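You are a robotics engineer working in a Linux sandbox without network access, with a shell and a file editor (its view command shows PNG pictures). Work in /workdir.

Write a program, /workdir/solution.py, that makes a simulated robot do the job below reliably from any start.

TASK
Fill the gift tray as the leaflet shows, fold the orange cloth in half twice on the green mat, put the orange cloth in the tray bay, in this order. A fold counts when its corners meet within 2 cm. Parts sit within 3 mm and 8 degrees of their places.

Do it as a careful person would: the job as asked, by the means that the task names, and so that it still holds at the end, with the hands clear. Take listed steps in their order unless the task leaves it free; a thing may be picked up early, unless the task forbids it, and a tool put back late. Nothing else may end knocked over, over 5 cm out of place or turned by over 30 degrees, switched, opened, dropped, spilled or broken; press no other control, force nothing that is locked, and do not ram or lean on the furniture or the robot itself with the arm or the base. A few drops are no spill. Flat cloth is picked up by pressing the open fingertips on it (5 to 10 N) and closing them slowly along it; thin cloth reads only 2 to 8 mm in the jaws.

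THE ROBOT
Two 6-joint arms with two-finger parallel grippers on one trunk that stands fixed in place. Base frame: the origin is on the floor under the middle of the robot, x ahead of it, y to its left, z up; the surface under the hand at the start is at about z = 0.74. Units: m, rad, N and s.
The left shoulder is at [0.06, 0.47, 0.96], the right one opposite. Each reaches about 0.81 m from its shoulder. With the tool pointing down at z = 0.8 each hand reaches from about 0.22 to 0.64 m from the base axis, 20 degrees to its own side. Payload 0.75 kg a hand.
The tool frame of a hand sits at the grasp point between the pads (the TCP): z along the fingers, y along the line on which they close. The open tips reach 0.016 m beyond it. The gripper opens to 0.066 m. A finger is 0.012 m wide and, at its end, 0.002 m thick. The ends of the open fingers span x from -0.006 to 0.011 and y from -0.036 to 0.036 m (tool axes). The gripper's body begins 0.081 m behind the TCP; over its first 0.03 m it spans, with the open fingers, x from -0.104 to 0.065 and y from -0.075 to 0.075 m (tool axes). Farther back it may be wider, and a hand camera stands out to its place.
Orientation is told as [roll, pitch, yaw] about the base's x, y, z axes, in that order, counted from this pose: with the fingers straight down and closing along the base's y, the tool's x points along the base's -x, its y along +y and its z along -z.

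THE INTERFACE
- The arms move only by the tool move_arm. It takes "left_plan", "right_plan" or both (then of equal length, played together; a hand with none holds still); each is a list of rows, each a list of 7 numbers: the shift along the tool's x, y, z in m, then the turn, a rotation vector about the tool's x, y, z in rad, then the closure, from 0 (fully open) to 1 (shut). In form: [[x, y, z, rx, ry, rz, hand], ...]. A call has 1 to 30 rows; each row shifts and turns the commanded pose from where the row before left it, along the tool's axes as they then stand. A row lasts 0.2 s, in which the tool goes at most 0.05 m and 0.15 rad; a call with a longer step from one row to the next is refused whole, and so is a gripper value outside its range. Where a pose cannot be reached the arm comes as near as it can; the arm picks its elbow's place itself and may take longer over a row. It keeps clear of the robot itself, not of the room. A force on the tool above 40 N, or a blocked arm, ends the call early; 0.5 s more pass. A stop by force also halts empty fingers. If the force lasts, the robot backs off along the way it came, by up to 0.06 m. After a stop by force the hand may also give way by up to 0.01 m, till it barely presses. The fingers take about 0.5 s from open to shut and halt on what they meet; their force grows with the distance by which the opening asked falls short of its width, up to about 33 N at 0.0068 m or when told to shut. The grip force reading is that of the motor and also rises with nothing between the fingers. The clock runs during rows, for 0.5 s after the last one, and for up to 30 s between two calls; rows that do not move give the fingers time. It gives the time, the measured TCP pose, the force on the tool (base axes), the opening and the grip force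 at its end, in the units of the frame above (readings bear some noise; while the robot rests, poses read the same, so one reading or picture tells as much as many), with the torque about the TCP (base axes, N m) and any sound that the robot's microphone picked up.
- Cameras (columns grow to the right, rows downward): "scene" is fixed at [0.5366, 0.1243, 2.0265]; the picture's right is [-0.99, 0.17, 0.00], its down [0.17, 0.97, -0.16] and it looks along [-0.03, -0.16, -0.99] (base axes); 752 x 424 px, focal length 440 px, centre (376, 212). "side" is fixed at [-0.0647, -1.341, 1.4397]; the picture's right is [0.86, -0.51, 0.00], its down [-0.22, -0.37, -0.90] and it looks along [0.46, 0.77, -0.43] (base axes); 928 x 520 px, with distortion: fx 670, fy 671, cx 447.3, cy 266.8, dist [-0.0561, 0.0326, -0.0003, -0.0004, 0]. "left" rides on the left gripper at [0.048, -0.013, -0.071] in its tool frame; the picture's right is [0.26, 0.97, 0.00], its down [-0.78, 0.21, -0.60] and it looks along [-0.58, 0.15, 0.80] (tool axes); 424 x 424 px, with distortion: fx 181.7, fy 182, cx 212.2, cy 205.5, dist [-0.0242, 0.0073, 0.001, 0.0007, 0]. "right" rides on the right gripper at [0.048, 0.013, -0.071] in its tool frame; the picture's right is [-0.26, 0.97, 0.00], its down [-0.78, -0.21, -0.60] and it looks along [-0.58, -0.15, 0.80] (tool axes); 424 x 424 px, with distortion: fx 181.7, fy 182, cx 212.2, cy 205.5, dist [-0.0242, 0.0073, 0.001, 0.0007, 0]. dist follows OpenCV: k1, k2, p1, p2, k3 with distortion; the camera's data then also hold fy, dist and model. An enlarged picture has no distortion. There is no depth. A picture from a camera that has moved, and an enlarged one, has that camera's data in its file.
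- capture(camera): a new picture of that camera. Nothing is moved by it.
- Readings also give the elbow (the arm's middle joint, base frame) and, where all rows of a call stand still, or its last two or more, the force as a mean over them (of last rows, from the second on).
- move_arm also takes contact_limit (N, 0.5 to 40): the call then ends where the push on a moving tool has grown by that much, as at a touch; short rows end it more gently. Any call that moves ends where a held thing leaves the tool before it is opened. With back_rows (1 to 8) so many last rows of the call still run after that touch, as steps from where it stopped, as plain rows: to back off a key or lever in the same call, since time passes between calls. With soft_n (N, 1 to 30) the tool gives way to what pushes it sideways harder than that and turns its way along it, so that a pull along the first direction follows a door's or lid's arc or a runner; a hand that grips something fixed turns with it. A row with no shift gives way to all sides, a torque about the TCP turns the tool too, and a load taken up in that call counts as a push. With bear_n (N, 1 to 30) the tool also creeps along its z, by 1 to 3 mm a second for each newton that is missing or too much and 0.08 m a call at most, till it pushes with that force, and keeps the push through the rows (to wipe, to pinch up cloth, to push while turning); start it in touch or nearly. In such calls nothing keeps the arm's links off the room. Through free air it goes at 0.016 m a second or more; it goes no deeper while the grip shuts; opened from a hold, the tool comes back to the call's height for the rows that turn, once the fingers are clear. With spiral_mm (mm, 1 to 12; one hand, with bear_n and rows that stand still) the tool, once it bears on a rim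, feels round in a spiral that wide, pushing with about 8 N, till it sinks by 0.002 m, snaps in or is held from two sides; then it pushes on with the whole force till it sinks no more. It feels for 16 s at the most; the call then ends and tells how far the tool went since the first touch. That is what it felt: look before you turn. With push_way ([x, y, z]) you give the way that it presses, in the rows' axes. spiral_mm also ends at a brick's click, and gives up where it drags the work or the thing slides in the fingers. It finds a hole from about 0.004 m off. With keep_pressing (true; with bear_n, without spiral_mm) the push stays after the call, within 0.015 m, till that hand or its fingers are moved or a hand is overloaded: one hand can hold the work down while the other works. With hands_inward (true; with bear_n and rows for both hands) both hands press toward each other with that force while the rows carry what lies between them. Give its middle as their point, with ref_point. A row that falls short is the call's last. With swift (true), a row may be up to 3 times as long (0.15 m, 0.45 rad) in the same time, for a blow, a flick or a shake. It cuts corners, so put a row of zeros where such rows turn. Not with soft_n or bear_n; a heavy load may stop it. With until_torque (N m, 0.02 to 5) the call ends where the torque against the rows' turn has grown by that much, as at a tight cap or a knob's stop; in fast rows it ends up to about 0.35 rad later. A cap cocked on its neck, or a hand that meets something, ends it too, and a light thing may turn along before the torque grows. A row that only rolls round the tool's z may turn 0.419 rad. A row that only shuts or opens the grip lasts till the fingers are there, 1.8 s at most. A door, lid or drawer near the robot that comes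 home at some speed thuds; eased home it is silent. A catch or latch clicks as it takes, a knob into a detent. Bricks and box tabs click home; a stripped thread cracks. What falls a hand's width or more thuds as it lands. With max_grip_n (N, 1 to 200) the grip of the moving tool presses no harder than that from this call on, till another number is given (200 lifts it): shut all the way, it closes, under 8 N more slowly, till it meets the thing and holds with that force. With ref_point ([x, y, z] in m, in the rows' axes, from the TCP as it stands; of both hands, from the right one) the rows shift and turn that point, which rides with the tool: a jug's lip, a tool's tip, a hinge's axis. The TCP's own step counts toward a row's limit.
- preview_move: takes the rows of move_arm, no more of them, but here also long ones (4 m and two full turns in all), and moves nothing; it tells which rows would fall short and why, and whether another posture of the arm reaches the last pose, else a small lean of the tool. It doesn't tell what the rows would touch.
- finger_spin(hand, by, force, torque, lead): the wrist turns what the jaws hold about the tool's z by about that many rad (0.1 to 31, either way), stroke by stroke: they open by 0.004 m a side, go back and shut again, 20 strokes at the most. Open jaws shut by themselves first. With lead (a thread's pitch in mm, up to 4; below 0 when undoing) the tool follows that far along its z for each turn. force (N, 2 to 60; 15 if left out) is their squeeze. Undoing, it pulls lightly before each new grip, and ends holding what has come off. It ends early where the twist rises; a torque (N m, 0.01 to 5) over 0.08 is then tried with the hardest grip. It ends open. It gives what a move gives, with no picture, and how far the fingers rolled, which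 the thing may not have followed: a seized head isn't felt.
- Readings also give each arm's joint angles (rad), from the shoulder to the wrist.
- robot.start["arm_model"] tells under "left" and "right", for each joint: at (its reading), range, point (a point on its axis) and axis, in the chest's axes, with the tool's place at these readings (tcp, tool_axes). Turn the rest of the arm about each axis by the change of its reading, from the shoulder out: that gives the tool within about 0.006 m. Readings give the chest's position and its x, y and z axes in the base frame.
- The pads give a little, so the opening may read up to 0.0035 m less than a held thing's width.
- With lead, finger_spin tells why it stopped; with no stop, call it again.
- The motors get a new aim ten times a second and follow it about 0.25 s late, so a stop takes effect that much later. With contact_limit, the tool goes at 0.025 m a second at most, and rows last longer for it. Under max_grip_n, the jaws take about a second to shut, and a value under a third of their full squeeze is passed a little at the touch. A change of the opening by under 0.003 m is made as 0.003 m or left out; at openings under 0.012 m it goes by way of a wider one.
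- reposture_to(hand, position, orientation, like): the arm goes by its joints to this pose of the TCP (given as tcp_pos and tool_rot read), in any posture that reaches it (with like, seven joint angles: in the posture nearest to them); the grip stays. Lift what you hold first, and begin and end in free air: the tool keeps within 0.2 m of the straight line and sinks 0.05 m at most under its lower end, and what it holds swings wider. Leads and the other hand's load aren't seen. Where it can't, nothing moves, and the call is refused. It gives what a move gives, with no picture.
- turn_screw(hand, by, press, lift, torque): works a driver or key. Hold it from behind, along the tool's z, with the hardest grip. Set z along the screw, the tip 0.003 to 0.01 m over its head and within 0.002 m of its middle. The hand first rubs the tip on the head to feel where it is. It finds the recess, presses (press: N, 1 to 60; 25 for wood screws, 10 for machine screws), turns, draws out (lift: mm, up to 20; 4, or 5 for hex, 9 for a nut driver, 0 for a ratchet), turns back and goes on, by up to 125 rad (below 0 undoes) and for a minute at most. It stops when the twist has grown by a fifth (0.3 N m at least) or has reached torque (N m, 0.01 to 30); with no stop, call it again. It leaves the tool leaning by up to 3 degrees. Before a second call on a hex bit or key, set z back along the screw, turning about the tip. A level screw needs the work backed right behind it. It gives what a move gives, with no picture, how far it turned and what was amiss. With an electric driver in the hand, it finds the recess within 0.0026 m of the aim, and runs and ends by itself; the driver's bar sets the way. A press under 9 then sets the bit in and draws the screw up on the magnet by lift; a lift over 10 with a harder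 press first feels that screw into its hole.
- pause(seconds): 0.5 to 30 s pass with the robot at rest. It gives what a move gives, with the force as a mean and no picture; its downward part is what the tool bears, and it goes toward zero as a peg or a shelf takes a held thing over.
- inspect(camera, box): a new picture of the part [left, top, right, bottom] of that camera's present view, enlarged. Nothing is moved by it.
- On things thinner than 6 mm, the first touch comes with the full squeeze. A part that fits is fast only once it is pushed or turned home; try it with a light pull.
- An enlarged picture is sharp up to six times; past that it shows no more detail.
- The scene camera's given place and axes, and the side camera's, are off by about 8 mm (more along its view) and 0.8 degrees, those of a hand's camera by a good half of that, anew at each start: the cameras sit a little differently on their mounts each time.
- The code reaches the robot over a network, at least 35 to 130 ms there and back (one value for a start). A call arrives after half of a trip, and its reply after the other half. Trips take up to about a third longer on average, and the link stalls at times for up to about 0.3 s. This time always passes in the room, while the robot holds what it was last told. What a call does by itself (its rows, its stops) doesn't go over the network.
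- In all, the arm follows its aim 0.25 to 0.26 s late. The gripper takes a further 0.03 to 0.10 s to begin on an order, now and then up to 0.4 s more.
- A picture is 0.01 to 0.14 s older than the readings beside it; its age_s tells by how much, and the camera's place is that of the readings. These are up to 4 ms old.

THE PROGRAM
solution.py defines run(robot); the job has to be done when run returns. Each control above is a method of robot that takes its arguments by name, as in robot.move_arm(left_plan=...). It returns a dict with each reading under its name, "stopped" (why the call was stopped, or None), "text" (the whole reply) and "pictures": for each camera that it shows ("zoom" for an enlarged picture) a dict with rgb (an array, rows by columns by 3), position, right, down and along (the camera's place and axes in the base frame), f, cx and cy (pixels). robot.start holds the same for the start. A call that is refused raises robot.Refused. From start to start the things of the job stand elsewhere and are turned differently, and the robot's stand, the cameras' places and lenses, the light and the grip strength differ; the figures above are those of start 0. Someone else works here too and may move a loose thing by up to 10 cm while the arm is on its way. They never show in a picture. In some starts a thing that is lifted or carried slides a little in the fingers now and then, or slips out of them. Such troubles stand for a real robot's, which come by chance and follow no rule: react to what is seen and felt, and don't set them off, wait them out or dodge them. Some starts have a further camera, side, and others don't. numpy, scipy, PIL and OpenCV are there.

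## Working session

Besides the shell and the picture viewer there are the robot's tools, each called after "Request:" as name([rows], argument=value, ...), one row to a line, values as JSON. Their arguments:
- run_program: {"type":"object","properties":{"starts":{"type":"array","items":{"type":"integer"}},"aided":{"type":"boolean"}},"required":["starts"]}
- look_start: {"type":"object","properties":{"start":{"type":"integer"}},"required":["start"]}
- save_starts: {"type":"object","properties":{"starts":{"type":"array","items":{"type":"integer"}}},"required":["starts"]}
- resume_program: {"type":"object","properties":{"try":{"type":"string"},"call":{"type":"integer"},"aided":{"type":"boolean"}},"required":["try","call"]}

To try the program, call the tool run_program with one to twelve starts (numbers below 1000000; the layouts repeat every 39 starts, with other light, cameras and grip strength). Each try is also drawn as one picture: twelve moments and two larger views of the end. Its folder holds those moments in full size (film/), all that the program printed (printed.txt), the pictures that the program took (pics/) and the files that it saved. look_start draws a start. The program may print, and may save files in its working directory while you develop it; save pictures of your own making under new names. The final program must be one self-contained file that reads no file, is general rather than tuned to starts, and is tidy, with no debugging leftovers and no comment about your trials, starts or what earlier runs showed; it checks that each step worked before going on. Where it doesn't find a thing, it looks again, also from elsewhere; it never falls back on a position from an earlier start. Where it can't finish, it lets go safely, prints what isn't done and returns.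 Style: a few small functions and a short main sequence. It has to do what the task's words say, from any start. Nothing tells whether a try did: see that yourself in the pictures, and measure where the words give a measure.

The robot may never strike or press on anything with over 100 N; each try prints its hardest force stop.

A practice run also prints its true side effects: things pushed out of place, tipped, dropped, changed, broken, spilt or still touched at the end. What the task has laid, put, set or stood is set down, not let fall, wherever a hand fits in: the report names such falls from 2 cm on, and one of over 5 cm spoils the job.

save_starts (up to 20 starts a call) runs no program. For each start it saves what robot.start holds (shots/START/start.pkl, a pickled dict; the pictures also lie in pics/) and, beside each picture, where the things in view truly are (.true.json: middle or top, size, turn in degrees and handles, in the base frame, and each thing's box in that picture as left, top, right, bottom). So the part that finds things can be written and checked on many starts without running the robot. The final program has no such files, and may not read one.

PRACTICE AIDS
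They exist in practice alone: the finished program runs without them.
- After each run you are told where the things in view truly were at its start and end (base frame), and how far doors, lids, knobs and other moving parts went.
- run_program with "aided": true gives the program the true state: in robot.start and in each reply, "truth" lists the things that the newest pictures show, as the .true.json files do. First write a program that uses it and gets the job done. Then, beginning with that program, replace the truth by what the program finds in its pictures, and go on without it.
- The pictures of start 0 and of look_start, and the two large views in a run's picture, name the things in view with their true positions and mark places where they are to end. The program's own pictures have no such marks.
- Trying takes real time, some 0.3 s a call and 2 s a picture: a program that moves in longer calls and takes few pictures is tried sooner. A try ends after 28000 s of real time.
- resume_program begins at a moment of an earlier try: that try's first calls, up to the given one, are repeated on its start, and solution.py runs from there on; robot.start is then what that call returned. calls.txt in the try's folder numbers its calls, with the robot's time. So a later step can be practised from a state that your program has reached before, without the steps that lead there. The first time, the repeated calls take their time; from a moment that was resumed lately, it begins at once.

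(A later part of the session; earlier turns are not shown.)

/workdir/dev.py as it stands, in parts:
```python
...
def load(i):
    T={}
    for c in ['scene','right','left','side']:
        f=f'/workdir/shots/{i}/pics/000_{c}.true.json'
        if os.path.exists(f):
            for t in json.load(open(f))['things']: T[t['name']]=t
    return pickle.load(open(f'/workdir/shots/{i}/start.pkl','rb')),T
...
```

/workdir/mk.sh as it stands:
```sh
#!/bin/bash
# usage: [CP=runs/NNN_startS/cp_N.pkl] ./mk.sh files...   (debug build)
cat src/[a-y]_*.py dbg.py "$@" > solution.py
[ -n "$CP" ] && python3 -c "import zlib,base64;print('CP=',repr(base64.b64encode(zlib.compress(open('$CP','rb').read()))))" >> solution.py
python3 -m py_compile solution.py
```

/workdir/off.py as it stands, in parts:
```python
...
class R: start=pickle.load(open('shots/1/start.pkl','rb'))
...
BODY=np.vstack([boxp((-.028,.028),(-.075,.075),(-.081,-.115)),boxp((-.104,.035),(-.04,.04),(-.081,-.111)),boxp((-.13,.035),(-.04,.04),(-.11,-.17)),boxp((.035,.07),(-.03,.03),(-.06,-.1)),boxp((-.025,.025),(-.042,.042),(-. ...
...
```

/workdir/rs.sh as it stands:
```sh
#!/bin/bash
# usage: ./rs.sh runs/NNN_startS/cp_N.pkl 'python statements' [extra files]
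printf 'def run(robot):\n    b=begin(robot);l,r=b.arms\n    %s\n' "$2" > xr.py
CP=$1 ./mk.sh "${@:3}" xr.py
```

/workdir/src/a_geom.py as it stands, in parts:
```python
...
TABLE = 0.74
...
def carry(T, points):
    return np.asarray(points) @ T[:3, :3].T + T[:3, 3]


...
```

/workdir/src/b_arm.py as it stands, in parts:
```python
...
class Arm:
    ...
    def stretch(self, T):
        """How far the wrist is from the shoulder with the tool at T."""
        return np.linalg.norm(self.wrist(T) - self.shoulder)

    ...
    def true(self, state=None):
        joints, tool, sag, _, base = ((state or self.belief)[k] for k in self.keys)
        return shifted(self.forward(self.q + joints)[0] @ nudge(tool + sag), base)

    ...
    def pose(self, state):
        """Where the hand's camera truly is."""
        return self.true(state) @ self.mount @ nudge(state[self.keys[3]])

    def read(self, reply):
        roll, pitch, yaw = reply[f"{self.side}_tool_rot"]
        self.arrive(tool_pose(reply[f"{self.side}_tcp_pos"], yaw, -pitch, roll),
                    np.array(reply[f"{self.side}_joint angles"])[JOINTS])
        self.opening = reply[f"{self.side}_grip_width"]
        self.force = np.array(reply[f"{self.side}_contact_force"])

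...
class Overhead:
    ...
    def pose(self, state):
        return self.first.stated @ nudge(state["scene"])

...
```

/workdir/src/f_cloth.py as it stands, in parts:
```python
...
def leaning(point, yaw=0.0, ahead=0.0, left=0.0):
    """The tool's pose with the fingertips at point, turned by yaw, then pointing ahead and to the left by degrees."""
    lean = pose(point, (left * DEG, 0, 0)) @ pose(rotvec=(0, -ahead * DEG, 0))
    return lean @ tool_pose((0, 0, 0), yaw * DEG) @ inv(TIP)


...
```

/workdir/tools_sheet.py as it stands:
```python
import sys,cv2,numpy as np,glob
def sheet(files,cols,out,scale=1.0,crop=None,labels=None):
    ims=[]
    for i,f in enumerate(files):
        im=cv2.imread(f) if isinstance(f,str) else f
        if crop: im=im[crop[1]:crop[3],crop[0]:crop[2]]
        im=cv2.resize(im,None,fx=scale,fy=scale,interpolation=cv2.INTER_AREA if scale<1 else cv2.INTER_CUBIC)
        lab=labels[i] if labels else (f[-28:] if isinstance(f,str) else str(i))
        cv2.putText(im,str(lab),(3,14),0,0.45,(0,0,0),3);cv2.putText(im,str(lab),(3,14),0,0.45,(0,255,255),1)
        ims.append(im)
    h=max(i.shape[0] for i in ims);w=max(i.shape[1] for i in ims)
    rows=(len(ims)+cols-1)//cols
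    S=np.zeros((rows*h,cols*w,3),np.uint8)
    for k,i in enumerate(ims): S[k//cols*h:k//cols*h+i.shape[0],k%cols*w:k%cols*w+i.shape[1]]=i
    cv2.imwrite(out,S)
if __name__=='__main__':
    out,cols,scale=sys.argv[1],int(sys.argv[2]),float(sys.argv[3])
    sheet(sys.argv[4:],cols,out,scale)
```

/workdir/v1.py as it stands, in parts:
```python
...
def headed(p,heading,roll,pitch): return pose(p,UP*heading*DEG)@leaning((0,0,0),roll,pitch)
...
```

```bash
cd /workdir; cat src/e_parts.py; cat sp.py vv.py; tail -3 solution.py | cut -c1-400; cat xr.py
```

```text
# ---------------------------------------------------------------- picking and placing

# How far above each part's foot the fingertips take it, and its width there.
GRIPS = {"stand": (0.019, 0.026), "blue jar": (0.020, 0.036), "green jar": (0.020, 0.036), "bell": (0.056, 0.0134),
         "candlestick": (0.031, 0.026), "candle": (0.025, 0.020), "stick": (0.018, 0.012)}
PLATFORM_X = 0.176
IN_HAND = np.array([0.0015, 0.0007, 0.0015, 1 * DEG, 2 * DEG])
IN_PLACE = np.array([0.001, 0.001, 0.001, 1 * DEG, 1 * DEG])
ORDER = ["stand", "blue jar", "candlestick", "green jar", "bell", "stick", "candle"]


def hand_points(opening):
    """Points on the fingers, the gripper's body and the camera, in the tool's frame."""
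    levels = [-0.081, -0.045, -0.028, -0.015, 0.017]
    points = [(x, side * (opening / 2 + y), z) for z in np.linspace(-0.081, 0.017, 15) for side in (-1, 1)
              for x in np.linspace(np.interp(z, levels, [-0.026, -0.023, -0.017, -0.0125, -0.004]),
                                   np.interp(z, levels, [0.026, 0.025, 0.019, 0.015, 0.01]), 3)
              for y in np.linspace(0, np.interp(z, levels, [0.042, 0.042, 0.031, 0.015, 0.002]), 3)]
    points += [(x, y, -0.081) for x in np.linspace(-0.104, 0.065, 11) for y in np.linspace(-0.075, 0.075, 10)]
    points += [(-0.13, y, z) for y in (-0.04, 0, 0.04) for z in (-0.11, -0.16)]
    points += [(x, y, -0.06) for x in (0.035, 0.055, 0.07) for y in (-0.035, 0, 0.035)]
    return np.array(points)


def clearance(bench, points, spared=()):
    """How far the points are from the robot's platform, the leaflet, the tray and the parts."""
    x, y, height = (points - UP * TABLE).T
    gaps = [x - PLATFORM_X + 0.01, (np.interp(y, *bench.leaflet) + 0.5 * height - x) * 0.9 - 0.005]
    if bench.tray not in spared:
        gaps.append(np.maximum(bench.beyond_tray(points), (height - RIM) * 2))
    for part in bench.known():
        if part not in spared:
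            way = points - bench.where(part)[:3, 3]
            widest = np.maximum.accumulate(part.radii[::-1])[::-1]
            out = np.hypot(way[:, 0], way[:, 1]) - np.interp(way[:, 2], part.heights, widest)
            gaps.append(np.where(way[:, 2] > part.height, np.hypot(np.maximum(out, 0), way[:, 2] - part.height), out))
    return np.min(gaps)


def ease(bench, T, opening, spared):
    """How well the right hand can work at this pose: room round it, less what strains the arm. Under 0 is bad."""
    arm = bench.right
    q = arm.solve(T, arm.comfortable(T))
    strain = max(arm.stretch(shifted(T, UP * 0.04)) - 0.57, 0) + max(25 * DEG - q[4], 0) * 0.05
    strain += max(abs(q[5]) - 155 * DEG, 0) * 0.05 + np.linalg.norm((arm.forward(q)[0] - T)[:3, 3])
    return min(clearance(bench, carry(T, hand_points(opening)), spared), 0.014) - strain * 0.7


def home_of(bench, part):
    """What the part goes into, its seat there, and how deep the hole is."""
    if part.name in WELLS:
        return bench.tray, pose((WELL_X, WELLS[part.name][0], WELL_FLOOR)), RIM - WELL_FLOOR
    name, height = SOCKETS[part.name]
    return bench.parts[name], pose(UP * height), bench.parts[name].height - height


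def placing_yaw(bench, part, tilt):
    """The best way to face when setting the part in its place, and its merit."""
    holder, seat, _ = home_of(bench, part)
    (height, width), foot = GRIPS[part.name], (bench.where(holder) @ seat)[:3, 3]
    inward = -np.sign(foot[1] - bench.belief["tray"][1])
    merits = {yaw: ease(bench, tip_pose(foot + UP * height, yaw, tilt), width + 0.01, (part, holder))
              + 0.001 * inward * np.sin(yaw) for yaw in np.arange(-105, 106, 15) * DEG}
    return max(merits.items(), key=lambda item: item[1])


def plan_grasp(bench, part):
    """The yaw and tilt with the most room for the fingers, both at the part and at its place."""
    height, width = GRIPS[part.name]
    point, merits = bench.where(part)[:3, 3] + UP * height, {}
    for tilt in np.array([0, -10, 10, 18, 26, 34]) * DEG:
        later, there = placing_yaw(bench, part, tilt)
        for yaw in np.arange(-120, 151, 15) * DEG:
            here = ease(bench, tip_pose(point, yaw, tilt), width + 0.016, (part,))
            merits[yaw, tilt] = min(here, there) + 0.3 * (here + there) - 0.006 * abs(tilt) - 0.0004 * abs(yaw - later)
    return max(merits, key=merits.get)


def travel(bench, goal, part=None, closure=None):
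    """Takes the right hand up, across and down to goal. A held part goes no higher than it needs to."""
    arm, start = bench.right, bench.right.true()
    points = hand_points(JAWS if part is None else arm.opening)
    if part is not None:
        points = np.vstack([points, carry(inv(start) @ bench.where(part), circle(part.radius, 0, 12))])
    for level in TABLE + np.arange(0.11 if part is None else 0.04, 0.2, 0.01):
        a, b = (shifted(T, UP * max(level - (T @ TIP)[2, 3], 0)) for T in (start, goal))
        if min(clearance(bench, carry(T, points), (part,)) for T in between(a, b, 0.015)[1:] or [b]) > 0.014:
            break
    return arm.follow(between(start, a, 0.02) + between(a, b, 0.04) + between(b, goal, 0.02), closure)


def all_is_well(bench, part):
    """Looks through the right hand's camera. Tells whether the part, the tray and what is loose are as believed."""
    amiss = bench.sight(bench.right)
    if part in amiss and part.carrier is bench.right.fingers and holds(bench.right, part):
        bench.belief.loosen(part.name, IN_HAND * (2, 1, 4, 1, 5))
        amiss = bench.sight(bench.right)
    neighbours = {body for body in amiss if body is not bench.tray and body.carrier is None} - bench.doubted
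    bench.doubted |= neighbours
    return not (neighbours or part in amiss or bench.tray in amiss)


def holds(arm, part):
    return 0.008 < arm.opening < 2 * part.radius + 0.002


def home_in(bench, part, goal, within, tries=4):
    """Looks and corrects till the fingertips are over the pose that goal() gives."""
    for left in range(tries, -1, -1):
        if not all_is_well(bench, part):
            return False
        if not left or np.linalg.norm((bench.right.tip() - (goal() @ TIP)[:3, 3])[:2]) < within:
            return True
        bench.right.come_down(goal())


def pick(bench, part):
    """Takes the part from the table. Tells whether it is in the fingers."""
    arm, (height, width) = bench.right, GRIPS[part.name]
    yaw, tilt = plan_grasp(bench, part)

    def above(level):
        return tip_pose(bench.where(part)[:3, 3] + UP * level, yaw, tilt)

    travel(bench, above(part.height + 0.05), closure=1 - (width + 0.016) / JAWS)
    if not all_is_well(bench, part):
        return False
    arm.go(above(part.height + 0.005), step=0.015)
    if not home_in(bench, part, lambda: above(part.height + 0.005), 0.002):
        return False
    arm.go(above(height), step=0.008)
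    if not home_in(bench, part, lambda: above(height), 0.0016, 3):
        return False
    work_jaws([arm], width - 0.004, 5)
    work_jaws([arm], 0, 2)
    if abs(arm.opening - width) > 0.0045:
        work_jaws([arm], width + 0.016)
        return False
    seat = inv(arm.true()) @ pose(bench.where(part)[:3, 3], UP * yaw)
    seat[1, 3] = 0
    part.put(bench.belief, arm.fingers, seat, IN_HAND)
    return True


def misplacement(bench, part):
    """How far the part's foot is beside its place, how far above it, and by how much the part leans."""
    holder, seat, _ = home_of(bench, part)
    T = inv(bench.where(holder) @ seat) @ bench.where(part)
    return np.hypot(*T[:2, 3]), T[2, 3], np.hypot(*T[:2, 2])


def lower(bench, part, above):
    """Lowers the part in short steps for as long as it follows. Tells whether it stands on the bottom."""
    before = np.inf
    while True:
        bench.belief.loosen(part.name, IN_HAND / 2)
        seen = all_is_well(bench, part)
        beside, height, lean = misplacement(bench, part)
        log("down", part.name, np.round([beside / MM, height / MM, lean / DEG], 1), bench.right.force, true_off(bench, part))
        if not seen or beside > 0.0028 or lean > 6 * DEG:
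            return False
        if height < 0.002 or height > before - 0.001:
            return height < 0.004
        before = height
        bench.right.follow([above(max(height - step, -0.001)) for step in (0.003, 0.006, 0.006)])


def place(bench, part):
    """Sets the held part into its place. Tells whether it was let go there."""
    arm, (holder, seat, depth) = bench.right, home_of(bench, part)
    yaw, _ = placing_yaw(bench, part, stance(arm.true())[4])

    def above(level):
        foot = (bench.where(holder) @ seat)[:3, 3] + UP * level
        return pose(foot, UP * yaw) @ inv(bench.where(part)) @ arm.true()

    travel(bench, above(depth + 0.025), part)
    for _ in range(6):
        bench.belief.loosen(part.name, IN_HAND)
        if not (holds(arm, part) and all_is_well(bench, part)):
            return False
        arm.come_down(above(depth + 0.005))
        if not (home_in(bench, part, lambda: above(depth + 0.005), 0.0012) and holds(arm, part)):
            return False
        log("over", part.name, np.round(np.array(misplacement(bench, part)) / (MM, MM, DEG), 1), true_off(bench, part))
        arm.come_down(above(depth - 0.003))
        if lower(bench, part, above):
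            work_jaws([arm], GRIPS[part.name][1] + 0.011, 4)
            part.put(bench.belief, holder, seat, IN_PLACE)
            arm.go(shifted(arm.true(), UP * (part.height - GRIPS[part.name][0] + 0.02)), step=0.01)
            return True
        log("miss*", part.name)
        arm.go(shifted(arm.true(), UP * (depth + 0.02 - misplacement(bench, part)[1])), step=0.01)
    return False


def set_part(bench, part):
    """Gets one part into its place, looking afresh whenever something is not as believed."""
    arm = bench.right
    for _ in range(7):
        if part.seat is not None and (part.carrier is arm.fingers or pick(bench, part)) and place(bench, part):
            if part not in bench.sight(arm):
                return
        log("again", part.name, arm.opening)
        if part.carrier is not arm.fingers or not holds(arm, part):
            part.carrier = None
        bench.park(arm)
        bench.survey()
    raise Trouble(f"the {part.name} is not in its place")


def fill_tray(bench):
    for name in ORDER:
        set_part(bench, bench.parts[name])
import sys
from tools_sheet import *
run=sys.argv[1];h=int(sys.argv[2]);cols=int(sys.argv[3]);pat=sys.argv[4];sel=sys.argv[5] if len(sys.argv)>5 else ':'
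if run=='-': run=sorted(glob.glob('runs/*'))[-1][5:8]
fs=[]
for d in sorted(glob.glob(f'runs/{run}*')):
    z=sorted(f for p in pat.split('+') for f in glob.glob(d+f'/pics/*{p}.png')+glob.glob(d+f'/{p}*.png'))
    fs+=[z[i] for i in eval(sel) if -len(z)<=i<len(z)] if ',' in sel else eval('z[%s]'%sel)
ims=[]
for f in fs:
    i=cv2.imread(f);k=min(h/i.shape[0],1.45*h/i.shape[1]);ims.append(cv2.resize(i,None,fx=k,fy=k,interpolation=cv2.INTER_AREA))
sheet(ims,cols,'tmp/a.png',1,labels=[f[14:].replace('/pics','').replace('.png','') for f in fs]);print(len(fs))
import sys,glob,re
from tools_sheet import *
# vv.py RUN H STARTS EXPR   EXPR uses L,R,Z,S (lists of left,right,zoom,scene files) and after(f,list)
run,h=sys.argv[1],int(sys.argv[2]);rows=[]
def after(f,l): return [g for g in l if g.split('/')[-1]>f.split('/')[-1]]
def before(f,l): return [g for g in l if g.split('/')[-1]<f.split('/')[-1]]
for s in sys.argv[3].split(','):
    d=sorted(glob.glob(f'runs/{run}_start{s}'.replace('runs/-','runs/*')))[-1]
    L,R,Z,S=[sorted(glob.glob(d+f'/pics/*_{k}.png')) for k in('left','right','zoom','scene')];F=sorted(glob.glob(d+'/fit*.jpg'))
    rows.append(eval(sys.argv[4]))
cols=int(sys.argv[5]) if len(sys.argv)>5 else max(map(len,rows));ims=[];labs=[]
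for r in rows:
    for f in r+[None]*(cols-len(r) if len(sys.argv)<6 else 0):
        i=cv2.imread(f) if f else np.zeros((h,h,3),np.uint8);k=min(h/i.shape[0],1.25*h/i.shape[1]);ims.append(cv2.resize(i,None,fx=k,fy=k,interpolation=cv2.INTER_AREA));labs.append(f[14:].replace('/pics','')[:-4] if f else '')
sheet(ims,cols,'tmp/a.png',1,labels=labs)
    b=begin(robot);l,r=b.arms
    sl(b,[(.44,-.07,.03,90,-10,0),(.44,-.09,.05,90,-15,0),(.44,-.1,.07,90,-15,0),(.44,-.1,.07,90,-15,-10),(.44,-.1,.07,90,-15,10),(.44,-.1,.07,90,-30,10),(.44,-.1,.07,90,-40,20),(.44,-.1,.09,90,-40,20),(.44,-.1,.07,110,-15,0),(.44,-.1,.07,70,-15,0),(.44,-.1,.07,90,0,0)],(2,3,5,7));stars()
CP= b'eJyEu3c8V////2/vTbKzMpKVmZzHE9khOyt7752drYTsXchKFJKonIdRImRkhJKdBrJKUXx793y+f5d+l8vr9f48/3B1uTzv5/Z8PM4593O/P+6P+4kmyvlMg/fnk0Lq4OMb6u/kkp1CY+Pv5ODjHRDoH+QQ6OOfnZWdQqzi5O3gmm2QQmYf5OYZ6OYdkJ1C4mPv7uQQ+PtrvaRsw+zIbKEUYn8fe5/AbFeCFNKzPkHegU6O2QauJLivU/C9s8/JBtinkNg7ebo5Of/HjEQF+6+BK1EKkaPbH7XI7P/YC6VQejo5B3K7+7h5B/7+NWbvIC/fUDEbBx9/JzGvoN9jsPP3twvNTqH6e7R/xvrHMjuF1NsRa5KVfQ4vIfssvj1W+Bz+OZKEbF
def run(robot):
    b=begin(robot);l,r=b.arms
    sl(b,[(.44,-.07,.03,90,-10,0),(.44,-.09,.05,90,-15,0),(.44,-.1,.07,90,-15,0),(.44,-.1,.07,90,-15,-10),(.44,-.1,.07,90,-15,10),(.44,-.1,.07,90,-30,10),(.44,-.1,.07,90,-40,20),(.44,-.1,.09,90,-40,20),(.44,-.1,.07,110,-15,0),(.44,-.1,.07,70,-15,0),(.44,-.1,.07,90,0,0)],(2,3,5,7));stars()
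```

Request:
resume_program(try="138_start37", call=54, aided=true)

```text
start 37: the program ran to its end; ended at 86 s after 27 calls; force stops 0; side effects: gift cloth is still touched; picture: runs/139_start37/film.png
truly, at the start (base frame, m): incense stand middle [0.612, -0.227, 0.757], turned 54.0 degrees; blue powder jar middle [0.353, -0.111, 0.765], turned 151.0 degrees; brass bell middle [0.451, -0.144, 0.779], turned -65.0 degrees; green powder jar middle [0.58, -0.1, 0.765], turned 102.0 degrees; brass candlestick middle [0.271, -0.143, 0.763], turned -175.0 degrees; white candle middle [0.367, -0.216, 0.765], turned 24.0 degrees; stubby incense stick middle [0.325, -0.173, 0.758], turned -76.0 degrees; orange cloth middle [0.453, 0.147, 0.742], its own corners [[0.332, 0.35, 0.74], [0.246, 0.032, 0.74], [0.574, -0.058, 0.74], [0.66, 0.261, 0.74]], 100% lying open; green mat top [0.547, -0.08, 0.74], turned -90.0 degrees; tray bay top [0.365, -0.385, 0.745], turned -90.0 degrees; red-lined gift tray middle [0.396, -0.385, 0.752], turned -90.0 degrees; leaflet middle [0.777, -0.313, 0.873], turned -84.0 degrees
truly, at the end (base frame, m): incense stand middle [0.612, -0.227, 0.757], turned 54.0 degrees; blue powder jar middle [0.357, -0.112, 0.766], turned 139.0 degrees; brass bell middle [0.451, -0.144, 0.779], turned -65.0 degrees; green powder jar middle [0.58, -0.1, 0.765], turned 102.0 degrees; brass candlestick middle [0.271, -0.143, 0.763], turned -175.0 degrees; white candle middle [0.367, -0.216, 0.765], turned 24.0 degrees; stubby incense stick middle [0.325, -0.173, 0.758], turned -76.0 degrees; orange cloth middle [0.407, 0.028, 0.753], its own corners [[0.351, 0.197, 0.74], [0.34, -0.102, 0.753], [0.337, -0.106,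 0.74], [0.352, 0.198, 0.74]], 39% lying open; green mat top [0.547, -0.08, 0.74], turned -90.0 degrees; tray bay top [0.365, -0.385, 0.745], turned -90.0 degrees; red-lined gift tray middle [0.396, -0.385, 0.752], turned -90.0 degrees; floor fan vanes middle [0.447, 0.785, 0.99], turned to 0.0 degrees (shut 0.0, open 180.0); leaflet middle [0.777, -0.313, 0.873], turned -84.0 degrees
truly, parts that move: floor fan vanes turns from 0 (shut) to 180 (open) degrees: 0 at the start, 0 to 0 on the way, 0 at the end; teal box lid flap turns from 90 (shut) to 0 (open) degrees: 0 at the start, 0 to 0 on the way, 0 at the end
56 * (0.44, -0.07, 0.03, 90, -10, 0) 0.581 K (313,-87,0) (0,6,0) J (332,249)
58 * (0.44, -0.09, 0.05, 90, -15, 0) 0.582 K (317,-97,0) (-1,6,0) J (342,228)
60 * (0.44, -0.1, 0.07, 90, -15, 0) 0.577 K (325,-100,0) (4,2,3) J (347,212)
64 * (0.44, -0.1, 0.07, 90, -15, -10) 0.601 K (337,-106,0) (2,4,14) J (347,207)
67 * (0.44, -0.1, 0.07, 90, -15, 10) 0.554 K (337,-106,0) (0,4,14) J (348,206)
69 * (0.44, -0.1, 0.07, 90, -30, 10) 0.597 K (337,-106,0) (0,3,13) J (348,205)
72 * (0.44, -0.1, 0.07, 90, -40, 20) 0.608 K (337,-106,0) (0,2,12) J (349,205)
74 * (0.44, -0.1, 0.09, 90, -40, 20) 0.609 K (337,-106,0) (2,3,13) J (353,201)
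77 * (0.44, -0.1, 0.07, 110, -15, 0) 0.576 K (337,-106,0) (2,4,14) J (353,199)
79 * (0.44, -0.1, 0.07, 70, -15, 0) 0.578 K (337,-106,0) (2,4,13) J (353,198)
81 * (0.44, -0.1, 0.07, 90, 0, 0) 0.537 K (337,-106,0) (3,4,13) J (352,198)
```

```bash
cd /workdir; python3 sp.py - 330 2 zoom -4:
```

```text
4
```

View /workdir/tmp/a.png

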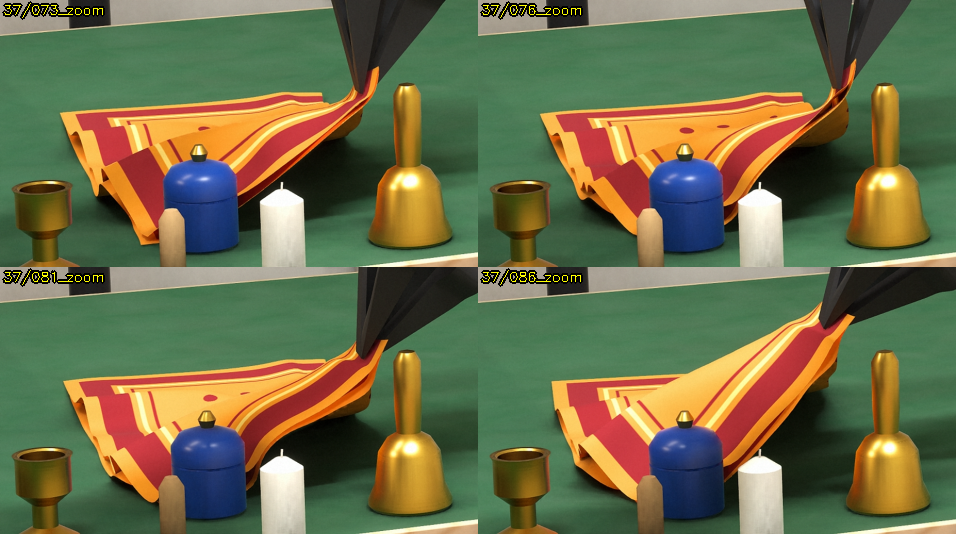

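```bash
cd /workdir; for s in 26 37 9 16 20 0; do echo $s $(grep checkpoint runs/137_start$s/log.txt | tail -3 | awk '{print $1,$3}'); done; for s in 26 37; do grep -A14 FOLD1 runs/137_start$s/log.txt | cut -c1-170; done; ls runs/137_start26/pics | grep -c side;  ls runs/137_start9/pics | grep -c side
```

```text
26 190 filled 228 fold1 308 fold2
37 176 filled 203 fold1 241 fold2
9 192 filled 219 fold1 257 fold2
16 173 filled 200 fold1 238 fold2
20 222 filled 249 fold1 287 fold2
0 179 filled 206 fold1 244 fold2
228 * FOLD1 0.291 right (319,-26,0) (-10,7,0) left (320,311,1) (-11,2,1) w [0.0199, 0.0017]
228 checkpoint fold1
232 sight r fing0.8(67) d [-0.8 -2.7 -4.4] [ 0.4 -0.2  0. ] tip [456.3 -57.6 834.2] 
235 sight l fing0.9(156) mat0.7(106) d [-1.2 -4.7  4.6] [-0.4 -0.5  0. ] tip [366.7 -44.3 829.2] 
238 sight l fing0.9(164) mat0.5(90) d [ 0.5 -0.2  1.7] [-0.1 -0.  -0.2] tip [361.8 -86.  781. ] 
240 + tri 3 (-20,10,7) C2 (390,-111,0) C1 (-23,9,0)
240 WRIST left 51 0.565 [  70.   63.   53.  -53.   51. -167.]
242 STOP stopped in row 2 (left hand): the force on the tool passed its limit a (365,-95,763) (452,-51,854)
243 + shut tip (381,-108,25) C1 (-14,5,-25) C2 (10,-3,-25) C3 (352,222) C0 (-7,7,1) [0.0367, 0.0017]
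247 sight r fing0.8(68) d [-0.9  0.1 -2.6] [ 0.1 -0.2 -0. ] tip [455.3 -55.6 836.7] 
250 sight l fing0.9(156) mat0.8(118) d [-1.4  2.5  3.7] [-0.7 -0.5  0.1] tip [360.4 -47.5 823. ] 
253 sight l fing1.0(167) mat0.8(71) d [0.4 2.  0.9] [-0.2  0.  -0.1] tip [361.4 -86.4 781.9] 
255 + tri 3 (-26,10,5) C2 (399,-110,0) C1 (-30,7,0)
255 WRIST left 51 0.566 [  70.   63.   53.  -53.   51. -168.]
258 + shut tip (405,-81,10) C1 (-18,-12,-10) C2 (0,-23,-10) C3 (352,218) C0 (-7,8,1) [0.0, 0.0017]
203 * FOLD1 0.288 right (311,-30,1) (6,3,1) left (309,310,0) (-6,3,0) w [0.0194, 0.0018]
203 checkpoint fold1
207 sight r fing0.7(89) mat0.3(28) d [-0.4 -2.5 -4.1] [ 0.3 -0.2  0.1] tip [456.7 -58.5 833.7] 
210 sight l fing0.9(155) mat0.7(87) d [-0.6  1.9  0.3] [-0.2 -0.2  0.2] tip [353.8 -55.5 829.5] 
213 sight l fing1.0(161) mat0.6(68) d [0.4 1.  0.3] [0.1 0.  0. ] tip [348.4 -98.5 781.7] 
215 + tri 3 (-1,4,3) C2 (364,-116,2) C1 (3,7,1)
215 WRIST left 53 0.574 [  71.   65.   49.  -52.   53. -169.]
216 WRIST left 53 0.574 [  73.   65.   50.  -53.   54. -167.]
218 + shut tip (381,-102,11) C1 (-8,-5,5) C2 (-10,-17,-11) C3 (338,216) C0 (-6,8,0) [0.0014, 0.0018]
220 WRIST left 55 0.591 [  77.   70.   37.  -49.   62. -171.]
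226 + tip seen (17,-9,0)
227 + alone grip (-11,0,-5) hd 2.4 K (8,14,47) (-11,9,44) J (-9,10) (-8,6,1) len 0.334
230 + J (-11,10) (-12,7,0) (352,182,0)
232 + tip seen (22,8,0)
234 + turned C3 (346,183,0) (-16,7,0) (-14,20,17) (-78,-187,4) max 217 open 0.31 w [0.0011, 0.0198]
4
4
```

```bash
cd /workdir; grep -c awry runs/137_start37/cp_203.pkl runs/137_start26/cp_228.pkl; grep -h creased runs/137_start*/log.txt; grep -h '\* sail' runs/138_start30/log.txt runs/138_start2/log.txt | cut -c1-100; python3 - <<'E'
import json,glob
for s in (30,2,21):
    t=json.load(open(glob.glob(f'/workdir/shots/{s}/pics/*scene.true.json')[0]))
    t=t if isinstance(t,list) else t.get('things',t)
    print(s,[(x['name'][:6],[round(v,2) for v in x['centre'][:2]]) for x in t if 'centre' in x and x['name'] not in('leaflet',)][:8])
E
```

```text
runs/137_start37/cp_203.pkl:1
runs/137_start26/cp_228.pkl:1
197 + creased 0.0 (-4,3) (-3,0) (-2,2) (-3,3)
191 + creased 0.30000000000000004 (3,1) (2,-3) (3,-2) (3,0)
240 + creased 0.0 (-1,5) (1,3) (2,6) (-14,5)
208 + creased 0.0 (5,4) (3,-1) (5,-1) (3,3)
219 + creased 0.0 (5,5) (3,1) (5,-2) (6,4)
194 + creased 0.0 (-2,5) (-1,3) (0,5) (-2,7)
210 + creased 0.7000000000000001 (-1,0) (-2,-1) (-2,-2) (-2,-1)
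56 * sail 0.09 -10 0.588 (358,-99,0) (4,2,3)
58 * sail 0.105 -10 0.590 (379,-108,0) (2,3,5)
60 * sail 0.105 -20 0.616 (353,-123,18) (2,2,4)
62 * sail 0.12 -20 0.619 (347,-135,39) (1,3,6)
78 * sail 0.09 -10 0.588 (405,-104,0) (-48,11,1)
80 * sail 0.105 -10 0.590 (428,-104,5) (-57,2,-5)
82 * sail 0.105 -20 0.616 (431,-110,5) (-41,5,-5)
84 * sail 0.12 -20 0.619 (416,-121,18) (-26,12,-18)
30 [('incens', [0.53, -0.21]), ('blue p', [0.6, -0.42]), ('brass ', [0.57, -0.3]), ('green ', [0.36, -0.27]), ('brass ', [0.28, -0.3]), ('white ', [0.46, -0.23]), ('stubby', [0.43, -0.3]), ('orange', [0.44, 0.01])]
2 [('incens', [0.6, -0.2]), ('blue p', [0.37, -0.25]), ('brass ', [0.48, -0.26]), ('green ', [0.26, -0.23]), ('brass ', [0.31, -0.17]), ('white ', [0.55, -0.21]), ('stubby', [0.31, -0.24]), ('orange', [0.41, 0.07])]
21 [('incens', [0.59, -0.16]), ('blue p', [0.25, -0.21]), ('brass ', [0.45, -0.24]), ('green ', [0.53, -0.23]), ('brass ', [0.28, -0.15]), ('white ', [0.37, -0.26]), ('stubby', [0.51, -0.28]), ('orange', [0.48, 0.07])]
```

```bash
cd /workdir; cat off.py; cat > tmp/q.py <<'E'
exec(open('off.py').read())
for x,y in((.455,-.06),(.44,-.08),(.44,-.1),(.42,-.1),(.455,-.1),(.43,-.12)):
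  for h in(.09,.12):
    print(x,y,h,[ (ah,lf,round(Rr.stretch(leaning((x,y,TABLE+h),100,ah,lf)),3)) for ah in(7,20) for lf in(-10,-20,-30)])
E
python3 tmp/q.py
```

```text
import pickle,numpy as np
exec(open('src/a_geom.py').read());exec(open('src/b_arm.py').read());exec(open('src/c_chart.py').read());exec(open('src/d_bench.py').read());exec(open('src/e_parts.py').read());exec(open('src/f_cloth.py').read())
np.set_printoptions(suppress=True,linewidth=200,precision=3)
class R: start=pickle.load(open('shots/1/start.pkl','rb'))
B=Belief();L,Rr=[Arm(R,B,s) for s in('left','right')]
def boxp(x,y,z): return np.array([(a,b,c) for a in np.linspace(*x,7) for b in np.linspace(*y,7) for c in np.linspace(*z,5)])
BODY=np.vstack([boxp((-.028,.028),(-.075,.075),(-.081,-.115)),boxp((-.104,.035),(-.04,.04),(-.081,-.111)),boxp((-.13,.035),(-.04,.04),(-.11,-.17)),boxp((.035,.07),(-.03,.03),(-.06,-.1)),boxp((-.025,.025),(-.042,.042),(-.04,-.081))])
def check(l,r):
    a,b=carry(l,BODY),carry(r,BODY);q=[arm.solve(T,arm.comfortable(T)) for arm,T in((L,l),(Rr,r))]
    print('gap %d low %d %d stretch %.3f %.3f'%(1e3*np.linalg.norm(a[:,None]-b[None],axis=-1).min(),1e3*(a[:,2].min()-TABLE),1e3*(b[:,2].min()-TABLE),L.stretch(l),Rr.stretch(r)),np.round(q[0]/DEG)[3:],np.round(q[1]/DEG)[3:])
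def track(ways,ql,qr):
    """ways: list of (left pose,right pose)"""
    prev=None
    for l,r in ways:
        lo=[9,9];gap=9;st=[0,0]
        if prev:
            n=max(len(between(prev[0],l,.02)),len(between(prev[1],r,.02)));P=zip(between(prev[0],l,.02,n),between(prev[1],r,.02,n))
        else: P=[(l,r)]
        for a,b in P:
            ql,qr=L.solve(a,ql),Rr.solve(b,qr);lo=np.minimum(lo,[ql[4],qr[4]]);st=np.maximum(st,[L.stretch(a),Rr.stretch(b)])
            A,Bb=carry(a,BODY),carry(b,BODY);gap=min(gap,np.linalg.norm(A[:,None]-Bb[None],axis=-1).min())
        print('gap %d low %d %d stretch %.3f %.3f q5 %d %d'%(1e3*gap,1e3*(A[:,2].min()-TABLE),1e3*(Bb[:,2].min()-TABLE),*st,*(lo/DEG)),np.round(ql/DEG)[3:],np.round(qr/DEG)[3:]);prev=l,r
0.455 -0.06 0.09 [(7, -10, np.float64(0.588)), (7, -20, np.float64(0.614)), (7, -30, np.float64(0.64)), (20, -10, np.float64(0.556)), (20, -20, np.float64(0.583)), (20, -30, np.float64(0.608))]
0.455 -0.06 0.12 [(7, -10, np.float64(0.592)), (7, -20, np.float64(0.619)), (7, -30, np.float64(0.643)), (20, -10, np.float64(0.56)), (20, -20, np.float64(0.586)), (20, -30, np.float64(0.611))]
0.44 -0.08 0.09 [(7, -10, np.float64(0.563)), (7, -20, np.float64(0.59)), (7, -30, np.float64(0.615)), (20, -10, np.float64(0.531)), (20, -20, np.float64(0.558)), (20, -30, np.float64(0.583))]
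0.44 -0.08 0.12 [(7, -10, np.float64(0.568)), (7, -20, np.float64(0.594)), (7, -30, np.float64(0.618)), (20, -10, np.float64(0.536)), (20, -20, np.float64(0.562)), (20, -30, np.float64(0.586))]
0.44 -0.1 0.09 [(7, -10, np.float64(0.548)), (7, -20, np.float64(0.574)), (7, -30, np.float64(0.599)), (20, -10, np.float64(0.515)), (20, -20, np.float64(0.541)), (20, -30, np.float64(0.566))]
0.44 -0.1 0.12 [(7, -10, np.float64(0.553)), (7, -20, np.float64(0.578)), (7, -30, np.float64(0.602)), (20, -10, np.float64(0.52)), (20, -20, np.float64(0.545)), (20, -30, np.float64(0.569))]
0.42 -0.1 0.09 [(7, -10, np.float64(0.535)), (7, -20, np.float64(0.562)), (7, -30, np.float64(0.587)), (20, -10, np.float64(0.503)), (20, -20, np.float64(0.53)), (20, -30, np.float64(0.556))]
0.42 -0.1 0.12 [(7, -10, np.float64(0.54)), (7, -20, np.float64(0.566)), (7, -30, np.float64(0.591)), (20, -10, np.float64(0.508)), (20, -20, np.float64(0.534)), (20, -30, np.float64(0.559))]
0.455 -0.1 0.09 [(7, -10, np.float64(0.557)), (7, -20, np.float64(0.583)), (7, -30, np.float64(0.608)), (20, -10, np.float64(0.524)), (20, -20, np.float64(0.55)), (20, -30, np.float64(0.574))]
0.455 -0.1 0.12 [(7, -10, np.float64(0.563)), (7, -20, np.float64(0.588)), (7, -30, np.float64(0.611)), (20, -10, np.float64(0.529)), (20, -20, np.float64(0.554)), (20, -30, np.float64(0.578))]
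0.43 -0.12 0.09 [(7, -10, np.float64(0.526)), (7, -20, np.float64(0.552)), (7, -30, np.float64(0.577)), (20, -10, np.float64(0.493)), (20, -20, np.float64(0.519)), (20, -30, np.float64(0.544))]
0.43 -0.12 0.12 [(7, -10, np.float64(0.532)), (7, -20, np.float64(0.557)), (7, -30, np.float64(0.58)), (20, -10, np.float64(0.498)), (20, -20, np.float64(0.524)), (20, -30, np.float64(0.547))]
```

```bash
cd /workdir; ./rs.sh runs/137_start37/cp_203.pkl 'sl(b,[(.455,-.06,.09,100,20,-20),(.455,-.06,.105,100,20,-20),(.455,-.06,.12,100,20,-20),(.455,-.06,.12,85,20,-20),(.455,-.06,.12,70,20,-20),(.455,-.06,.12,70,30,-30),(.455,-.06,.12,85,30,-30),(.455,-.06,.12,100,30,-30),(.455,-.06,.14,100,30,-30),(.455,-.06,.14,100,20,-20),(.455,-.06,.14,100,7,-10)],(0,2,4,5,8,10));stars()' v1.py
```

```text
(no output)
```

Request:
resume_program(try="137_start37", call=203, aided=true)

```text
start 37: the program ran to its end; ended at 325 s after 29 calls; force stops 0; side effects: gift cloth is still touched; picture: runs/140_start37/film.png
truly, at the start (base frame, m): incense stand middle [0.612, -0.227, 0.757], turned 54.0 degrees; blue powder jar middle [0.353, -0.111, 0.765], turned 151.0 degrees; brass bell middle [0.451, -0.144, 0.779], turned -65.0 degrees; green powder jar middle [0.58, -0.1, 0.765], turned 102.0 degrees; brass candlestick middle [0.271, -0.143, 0.763], turned -175.0 degrees; white candle middle [0.367, -0.216, 0.765], turned 24.0 degrees; stubby incense stick middle [0.325, -0.173, 0.758], turned -76.0 degrees; orange cloth middle [0.453, 0.147, 0.742], its own corners [[0.332, 0.35, 0.74], [0.246, 0.032, 0.74], [0.574, -0.058, 0.74], [0.66, 0.261, 0.74]], 100% lying open; green mat top [0.547, -0.08, 0.74], turned -90.0 degrees; tray bay top [0.365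, -0.385, 0.745], turned -90.0 degrees; red-lined gift tray middle [0.396, -0.385, 0.752], turned -90.0 degrees; leaflet middle [0.777, -0.313, 0.873], turned -84.0 degrees
truly, at the end (base frame, m): incense stand middle [0.513, -0.291, 0.769], turned -20.0 degrees; blue powder jar middle [0.513, -0.332, 0.777], turned 151.0 degrees; brass bell middle [0.512, -0.382, 0.791], turned -65.0 degrees; green powder jar middle [0.513, -0.431, 0.777], turned 147.0 degrees; brass candlestick middle [0.512, -0.477, 0.775], turned -172.0 degrees; white candle middle [0.513, -0.476, 0.807], turned 24.0 degrees; stubby incense stick middle [0.513, -0.29, 0.792], turned -79.0 degrees; orange cloth middle [0.424, 0.039, 0.779], its own corners [[0.339, 0.193, 0.74], [0.382, -0.136, 0.792], [0.426, -0.134, 0.76], [0.346, 0.186, 0.74]], 35% lying open; green mat top [0.547, -0.08, 0.74], turned -90.0 degrees; tray bay top [0.365, -0.385, 0.745], turned -90.0 degrees; red-lined gift tray middle [0.396, -0.385, 0.752], turned -90.0 degrees; floor fan vanes middle [0.447, 0.785, 0.99], turned to 0.0 degrees (shut 0.0, open 180.0); leaflet middle [0.777, -0.313, 0.873], turned -84.0 degrees
truly, parts that move: floor fan vanes turns from 0 (shut) to 180 (open) degrees: 0 at the start, 0 to 0 on the way, 0 at the end; teal box lid flap turns from 90 (shut) to 0 (open) degrees: 0 at the start, 0 to 0 on the way, 0 at the end
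205 * (0.455, -0.06, 0.09, 100, 20, -20) 0.582 K (345,-102,9) (3,3,2) J (341,236)
209 * (0.455, -0.06, 0.105, 100, 20, -20) 0.584 K (356,-115,18) (0,6,3) J (342,222)
211 * (0.455, -0.06, 0.12, 100, 20, -20) 0.586 K (369,-123,29) (-2,7,4) J (343,213)
214 * (0.455, -0.06, 0.12, 85, 20, -20) 0.587 K (399,-122,6) (-17,4,16) J (343,209)
216 * (0.455, -0.06, 0.12, 70, 20, -20) 0.587 K (410,-126,2) (-18,4,15) J (344,204)
219 * (0.455, -0.06, 0.12, 70, 30, -30) 0.586 K (398,-133,9) (-5,8,6) J (344,200)
222 * (0.455, -0.06, 0.12, 85, 30, -30) 0.586 K (390,-134,14) (-2,9,4) J (344,200)
224 * (0.455, -0.06, 0.12, 100, 30, -30) 0.585 K (368,-135,41) (0,8,-1) J (345,198)
226 * (0.455, -0.06, 0.14, 100, 30, -30) 0.587 K (369,-138,56) (-1,8,1) J (346,191)
229 * (0.455, -0.06, 0.14, 100, 20, -20) 0.590 K (395,-143,41) (-18,8,15) J (346,188)
231 * (0.455, -0.06, 0.14, 100, 7, -10) 0.596 K (423,-136,22) (-38,0,28) J (346,186)
```

```bash
cd /workdir; python3 sp.py - 250 3 zoom -6:
```

```text
6
```

View /workdir/tmp/a.png

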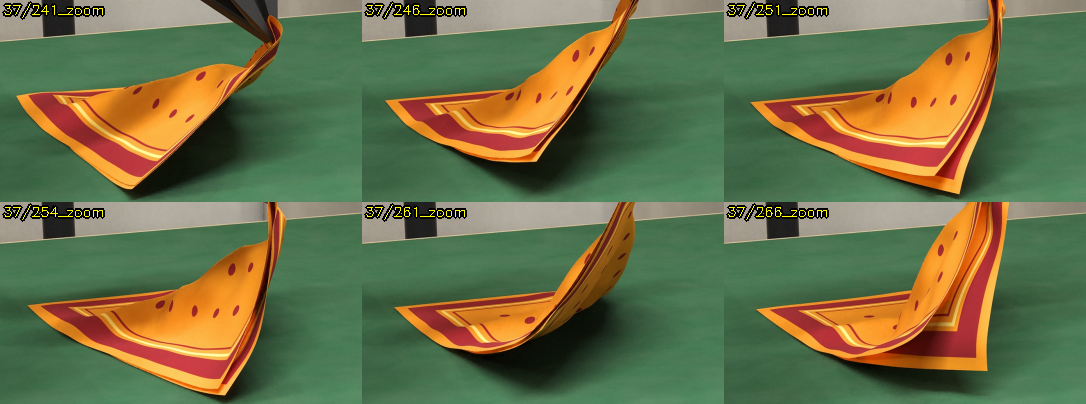

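```bash
cd /workdir; ./rs.sh runs/137_start37/cp_203.pkl 'sl(b,[(.455,-.05,.09,110,20,-20),(.455,-.05,.09,120,20,-20),(.455,-.05,.09,130,20,-20),(.455,-.05,.09,130,27,-25),(.455,-.05,.09,115,27,-25),(.455,-.05,.105,115,27,-25),(.455,-.05,.105,115,20,-20),(.455,-.05,.105,115,10,-10),(.455,-.05,.105,130,10,-10)],(0,2,4,5,7,8));stars()' v1.py
```

```text
(no output)
```

Request:
resume_program(try="137_start37", call=203, aided=true)

```text
start 37: the program ran to its end; ended at 322 s after 25 calls; force stops 0; side effects: gift cloth is still touched; picture: runs/141_start37/film.png
truly, at the start (base frame, m): incense stand middle [0.612, -0.227, 0.757], turned 54.0 degrees; blue powder jar middle [0.353, -0.111, 0.765], turned 151.0 degrees; brass bell middle [0.451, -0.144, 0.779], turned -65.0 degrees; green powder jar middle [0.58, -0.1, 0.765], turned 102.0 degrees; brass candlestick middle [0.271, -0.143, 0.763], turned -175.0 degrees; white candle middle [0.367, -0.216, 0.765], turned 24.0 degrees; stubby incense stick middle [0.325, -0.173, 0.758], turned -76.0 degrees; orange cloth middle [0.453, 0.147, 0.742], its own corners [[0.332, 0.35, 0.74], [0.246, 0.032, 0.74], [0.574, -0.058, 0.74], [0.66, 0.261, 0.74]], 100% lying open; green mat top [0.547, -0.08, 0.74], turned -90.0 degrees; tray bay top [0.365, -0.385, 0.745], turned -90.0 degrees; red-lined gift tray middle [0.396, -0.385, 0.752], turned -90.0 degrees; leaflet middle [0.777, -0.313, 0.873], turned -84.0 degrees
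truly, at the end (base frame, m): incense stand middle [0.513, -0.291, 0.769], turned -20.0 degrees; blue powder jar middle [0.513, -0.332, 0.777], turned 151.0 degrees; brass bell middle [0.512, -0.382, 0.791], turned -65.0 degrees; green powder jar middle [0.513, -0.431, 0.777], turned 147.0 degrees; brass candlestick middle [0.512, -0.477, 0.775], turned -172.0 degrees; white candle middle [0.513, -0.476, 0.807], turned 24.0 degrees; stubby incense stick middle [0.513, -0.29, 0.792], turned -79.0 degrees; orange cloth middle [0.416, 0.055, 0.763], its own corners [[0.327, 0.212, 0.74], [0.368, -0.12, 0.77], [0.367, -0.126, 0.768], [0.333, 0.208, 0.74]], 38% lying open; green mat top [0.547, -0.08, 0.74], turned -90.0 degrees; tray bay top [0.365, -0.385, 0.745], turned -90.0 degrees; red-lined gift tray middle [0.396, -0.385, 0.752], turned -90.0 degrees; floor fan vanes middle [0.447, 0.785, 0.99], turned to 0.0 degrees (shut 0.0, open 180.0); leaflet middle [0.777, -0.313, 0.873], turned -84.0 degrees
truly, parts that move: floor fan vanes turns from 0 (shut) to 180 (open) degrees: 0 at the start, 0 to 0 on the way, 0 at the end
205 * (0.455, -0.05, 0.09, 110, 20, -20) 0.590 K (356,-95,0) (1,4,3) J (336,243)
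209 * (0.455, -0.05, 0.09, 120, 20, -20) 0.590 K (358,-103,11) (-2,5,3) J (335,234)
211 * (0.455, -0.05, 0.09, 130, 20, -20) 0.589 K (353,-108,31) (0,6,-2) J (334,227)
214 * (0.455, -0.05, 0.09, 130, 27, -25) 0.585 K (354,-112,36) (-1,5,-2) J (333,220)
216 * (0.455, -0.05, 0.09, 115, 27, -25) 0.586 K (363,-121,11) (-1,5,0) J (333,215)
219 * (0.455, -0.05, 0.105, 115, 27, -25) 0.587 K (360,-122,27) (-2,6,3) J (334,212)
222 * (0.455, -0.05, 0.105, 115, 20, -20) 0.592 K (365,-123,34) (-3,6,5) J (333,209)
224 * (0.455, -0.05, 0.105, 115, 10, -10) 0.589 K (369,-126,22) (-1,5,3) J (333,208)
227 * (0.455, -0.05, 0.105, 130, 10, -10) 0.588 K (367,-126,27) (1,6,2) J (333,208)
```

```bash
cd /workdir; python3 sp.py - 250 3 zoom -6:
```

```text
6
```

View /workdir/tmp/a.png

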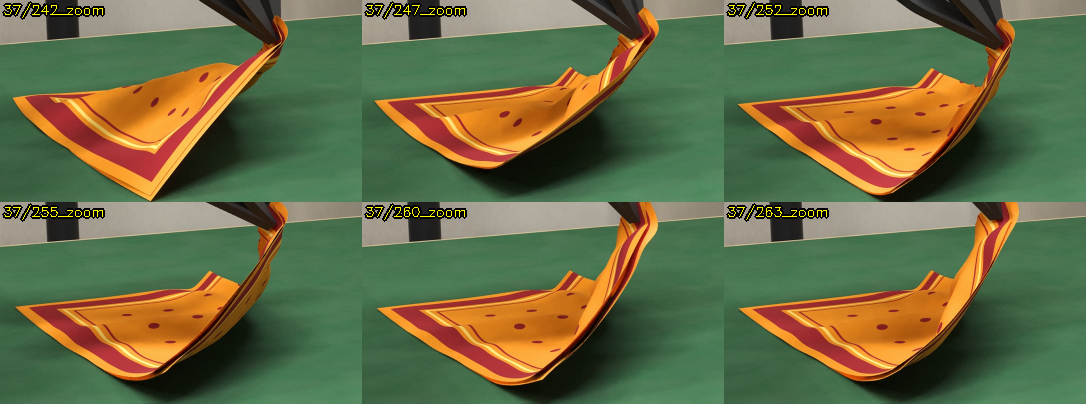

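```bash
cd /workdir; cat > tmp/q.py <<'E'
exec(open('off.py').read())
def lf(K,*s,o=.046,hd=-10,pitch=46): return headed(np.array(K)+s,hd,102,pitch)@pose((0,-o/2,0))
def gap(l,r): 
    a,b=carry(l,BODY),carry(r,BODY);return int(1e3*np.linalg.norm(a[:,None]-b[None],axis=-1).min())
for R in((.455,-.06,.09,100,7,-10),(.455,-.06,.115,110,20,-20),(.455,-.06,.115,110,14,-16),(.455,-.06,.115,115,10,-12),(.455,-.06,.115,120,7,-10),(.46,-.07,.115,115,12,-16)):
    r=leaning((R[0],R[1],TABLE+R[2]),*R[3:])
    for z in(.025,.05):
        K=(.365,R[1]-.062,TABLE+z)
        print(R,z,'%.3f'%Rr.stretch(r),[gap(lf(K,*s),r) for s in((-.03,.05,.06),(-.03,.01,.02),(.017,.008,-.016))],gap(lf(K,.017,.008,.008,o=0),r),'L %.3f'%L.stretch(lf(K,.017,.008,-.016)))
E
python3 tmp/q.py
```

```text
(0.455, -0.06, 0.09, 100, 7, -10) 0.025 0.588 [24, 34, 17] 24 L 0.583
(0.455, -0.06, 0.09, 100, 7, -10) 0.05 0.588 [22, 32, 3] 7 L 0.582
(0.455, -0.06, 0.115, 110, 20, -20) 0.025 0.585 [9, 19, 20] 16 L 0.583
(0.455, -0.06, 0.115, 110, 20, -20) 0.05 0.585 [3, 14, 2] 4 L 0.582
(0.455, -0.06, 0.115, 110, 14, -16) 0.025 0.590 [9, 28, 26] 26 L 0.583
(0.455, -0.06, 0.115, 110, 14, -16) 0.05 0.590 [9, 23, 6] 12 L 0.582
(0.455, -0.06, 0.115, 115, 10, -12) 0.025 0.589 [18, 32, 29] 31 L 0.583
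(0.455, -0.06, 0.115, 115, 10, -12) 0.05 0.589 [17, 26, 10] 16 L 0.582
(0.455, -0.06, 0.115, 120, 7, -10) 0.025 0.590 [25, 37, 30] 36 L 0.583
(0.455, -0.06, 0.115, 120, 7, -10) 0.05 0.590 [23, 27, 14] 19 L 0.582
(0.46, -0.07, 0.115, 115, 12, -16) 0.025 0.589 [18, 34, 30] 32 L 0.593
(0.46, -0.07, 0.115, 115, 12, -16) 0.05 0.589 [18, 29, 11] 18 L 0.591
```

```bash
cd /workdir; ./rs.sh runs/137_start37/cp_203.pkl 'sl(b,[(.455,-.06,.115,118,9,-12),(.455,-.06,.115,128,9,-12),(.455,-.06,.13,128,9,-12),(.455,-.06,.10,128,9,-12),(.455,-.06,.10,118,9,-12)],(0,1,2));stars()' v1.py
```

```text
(no output)
```

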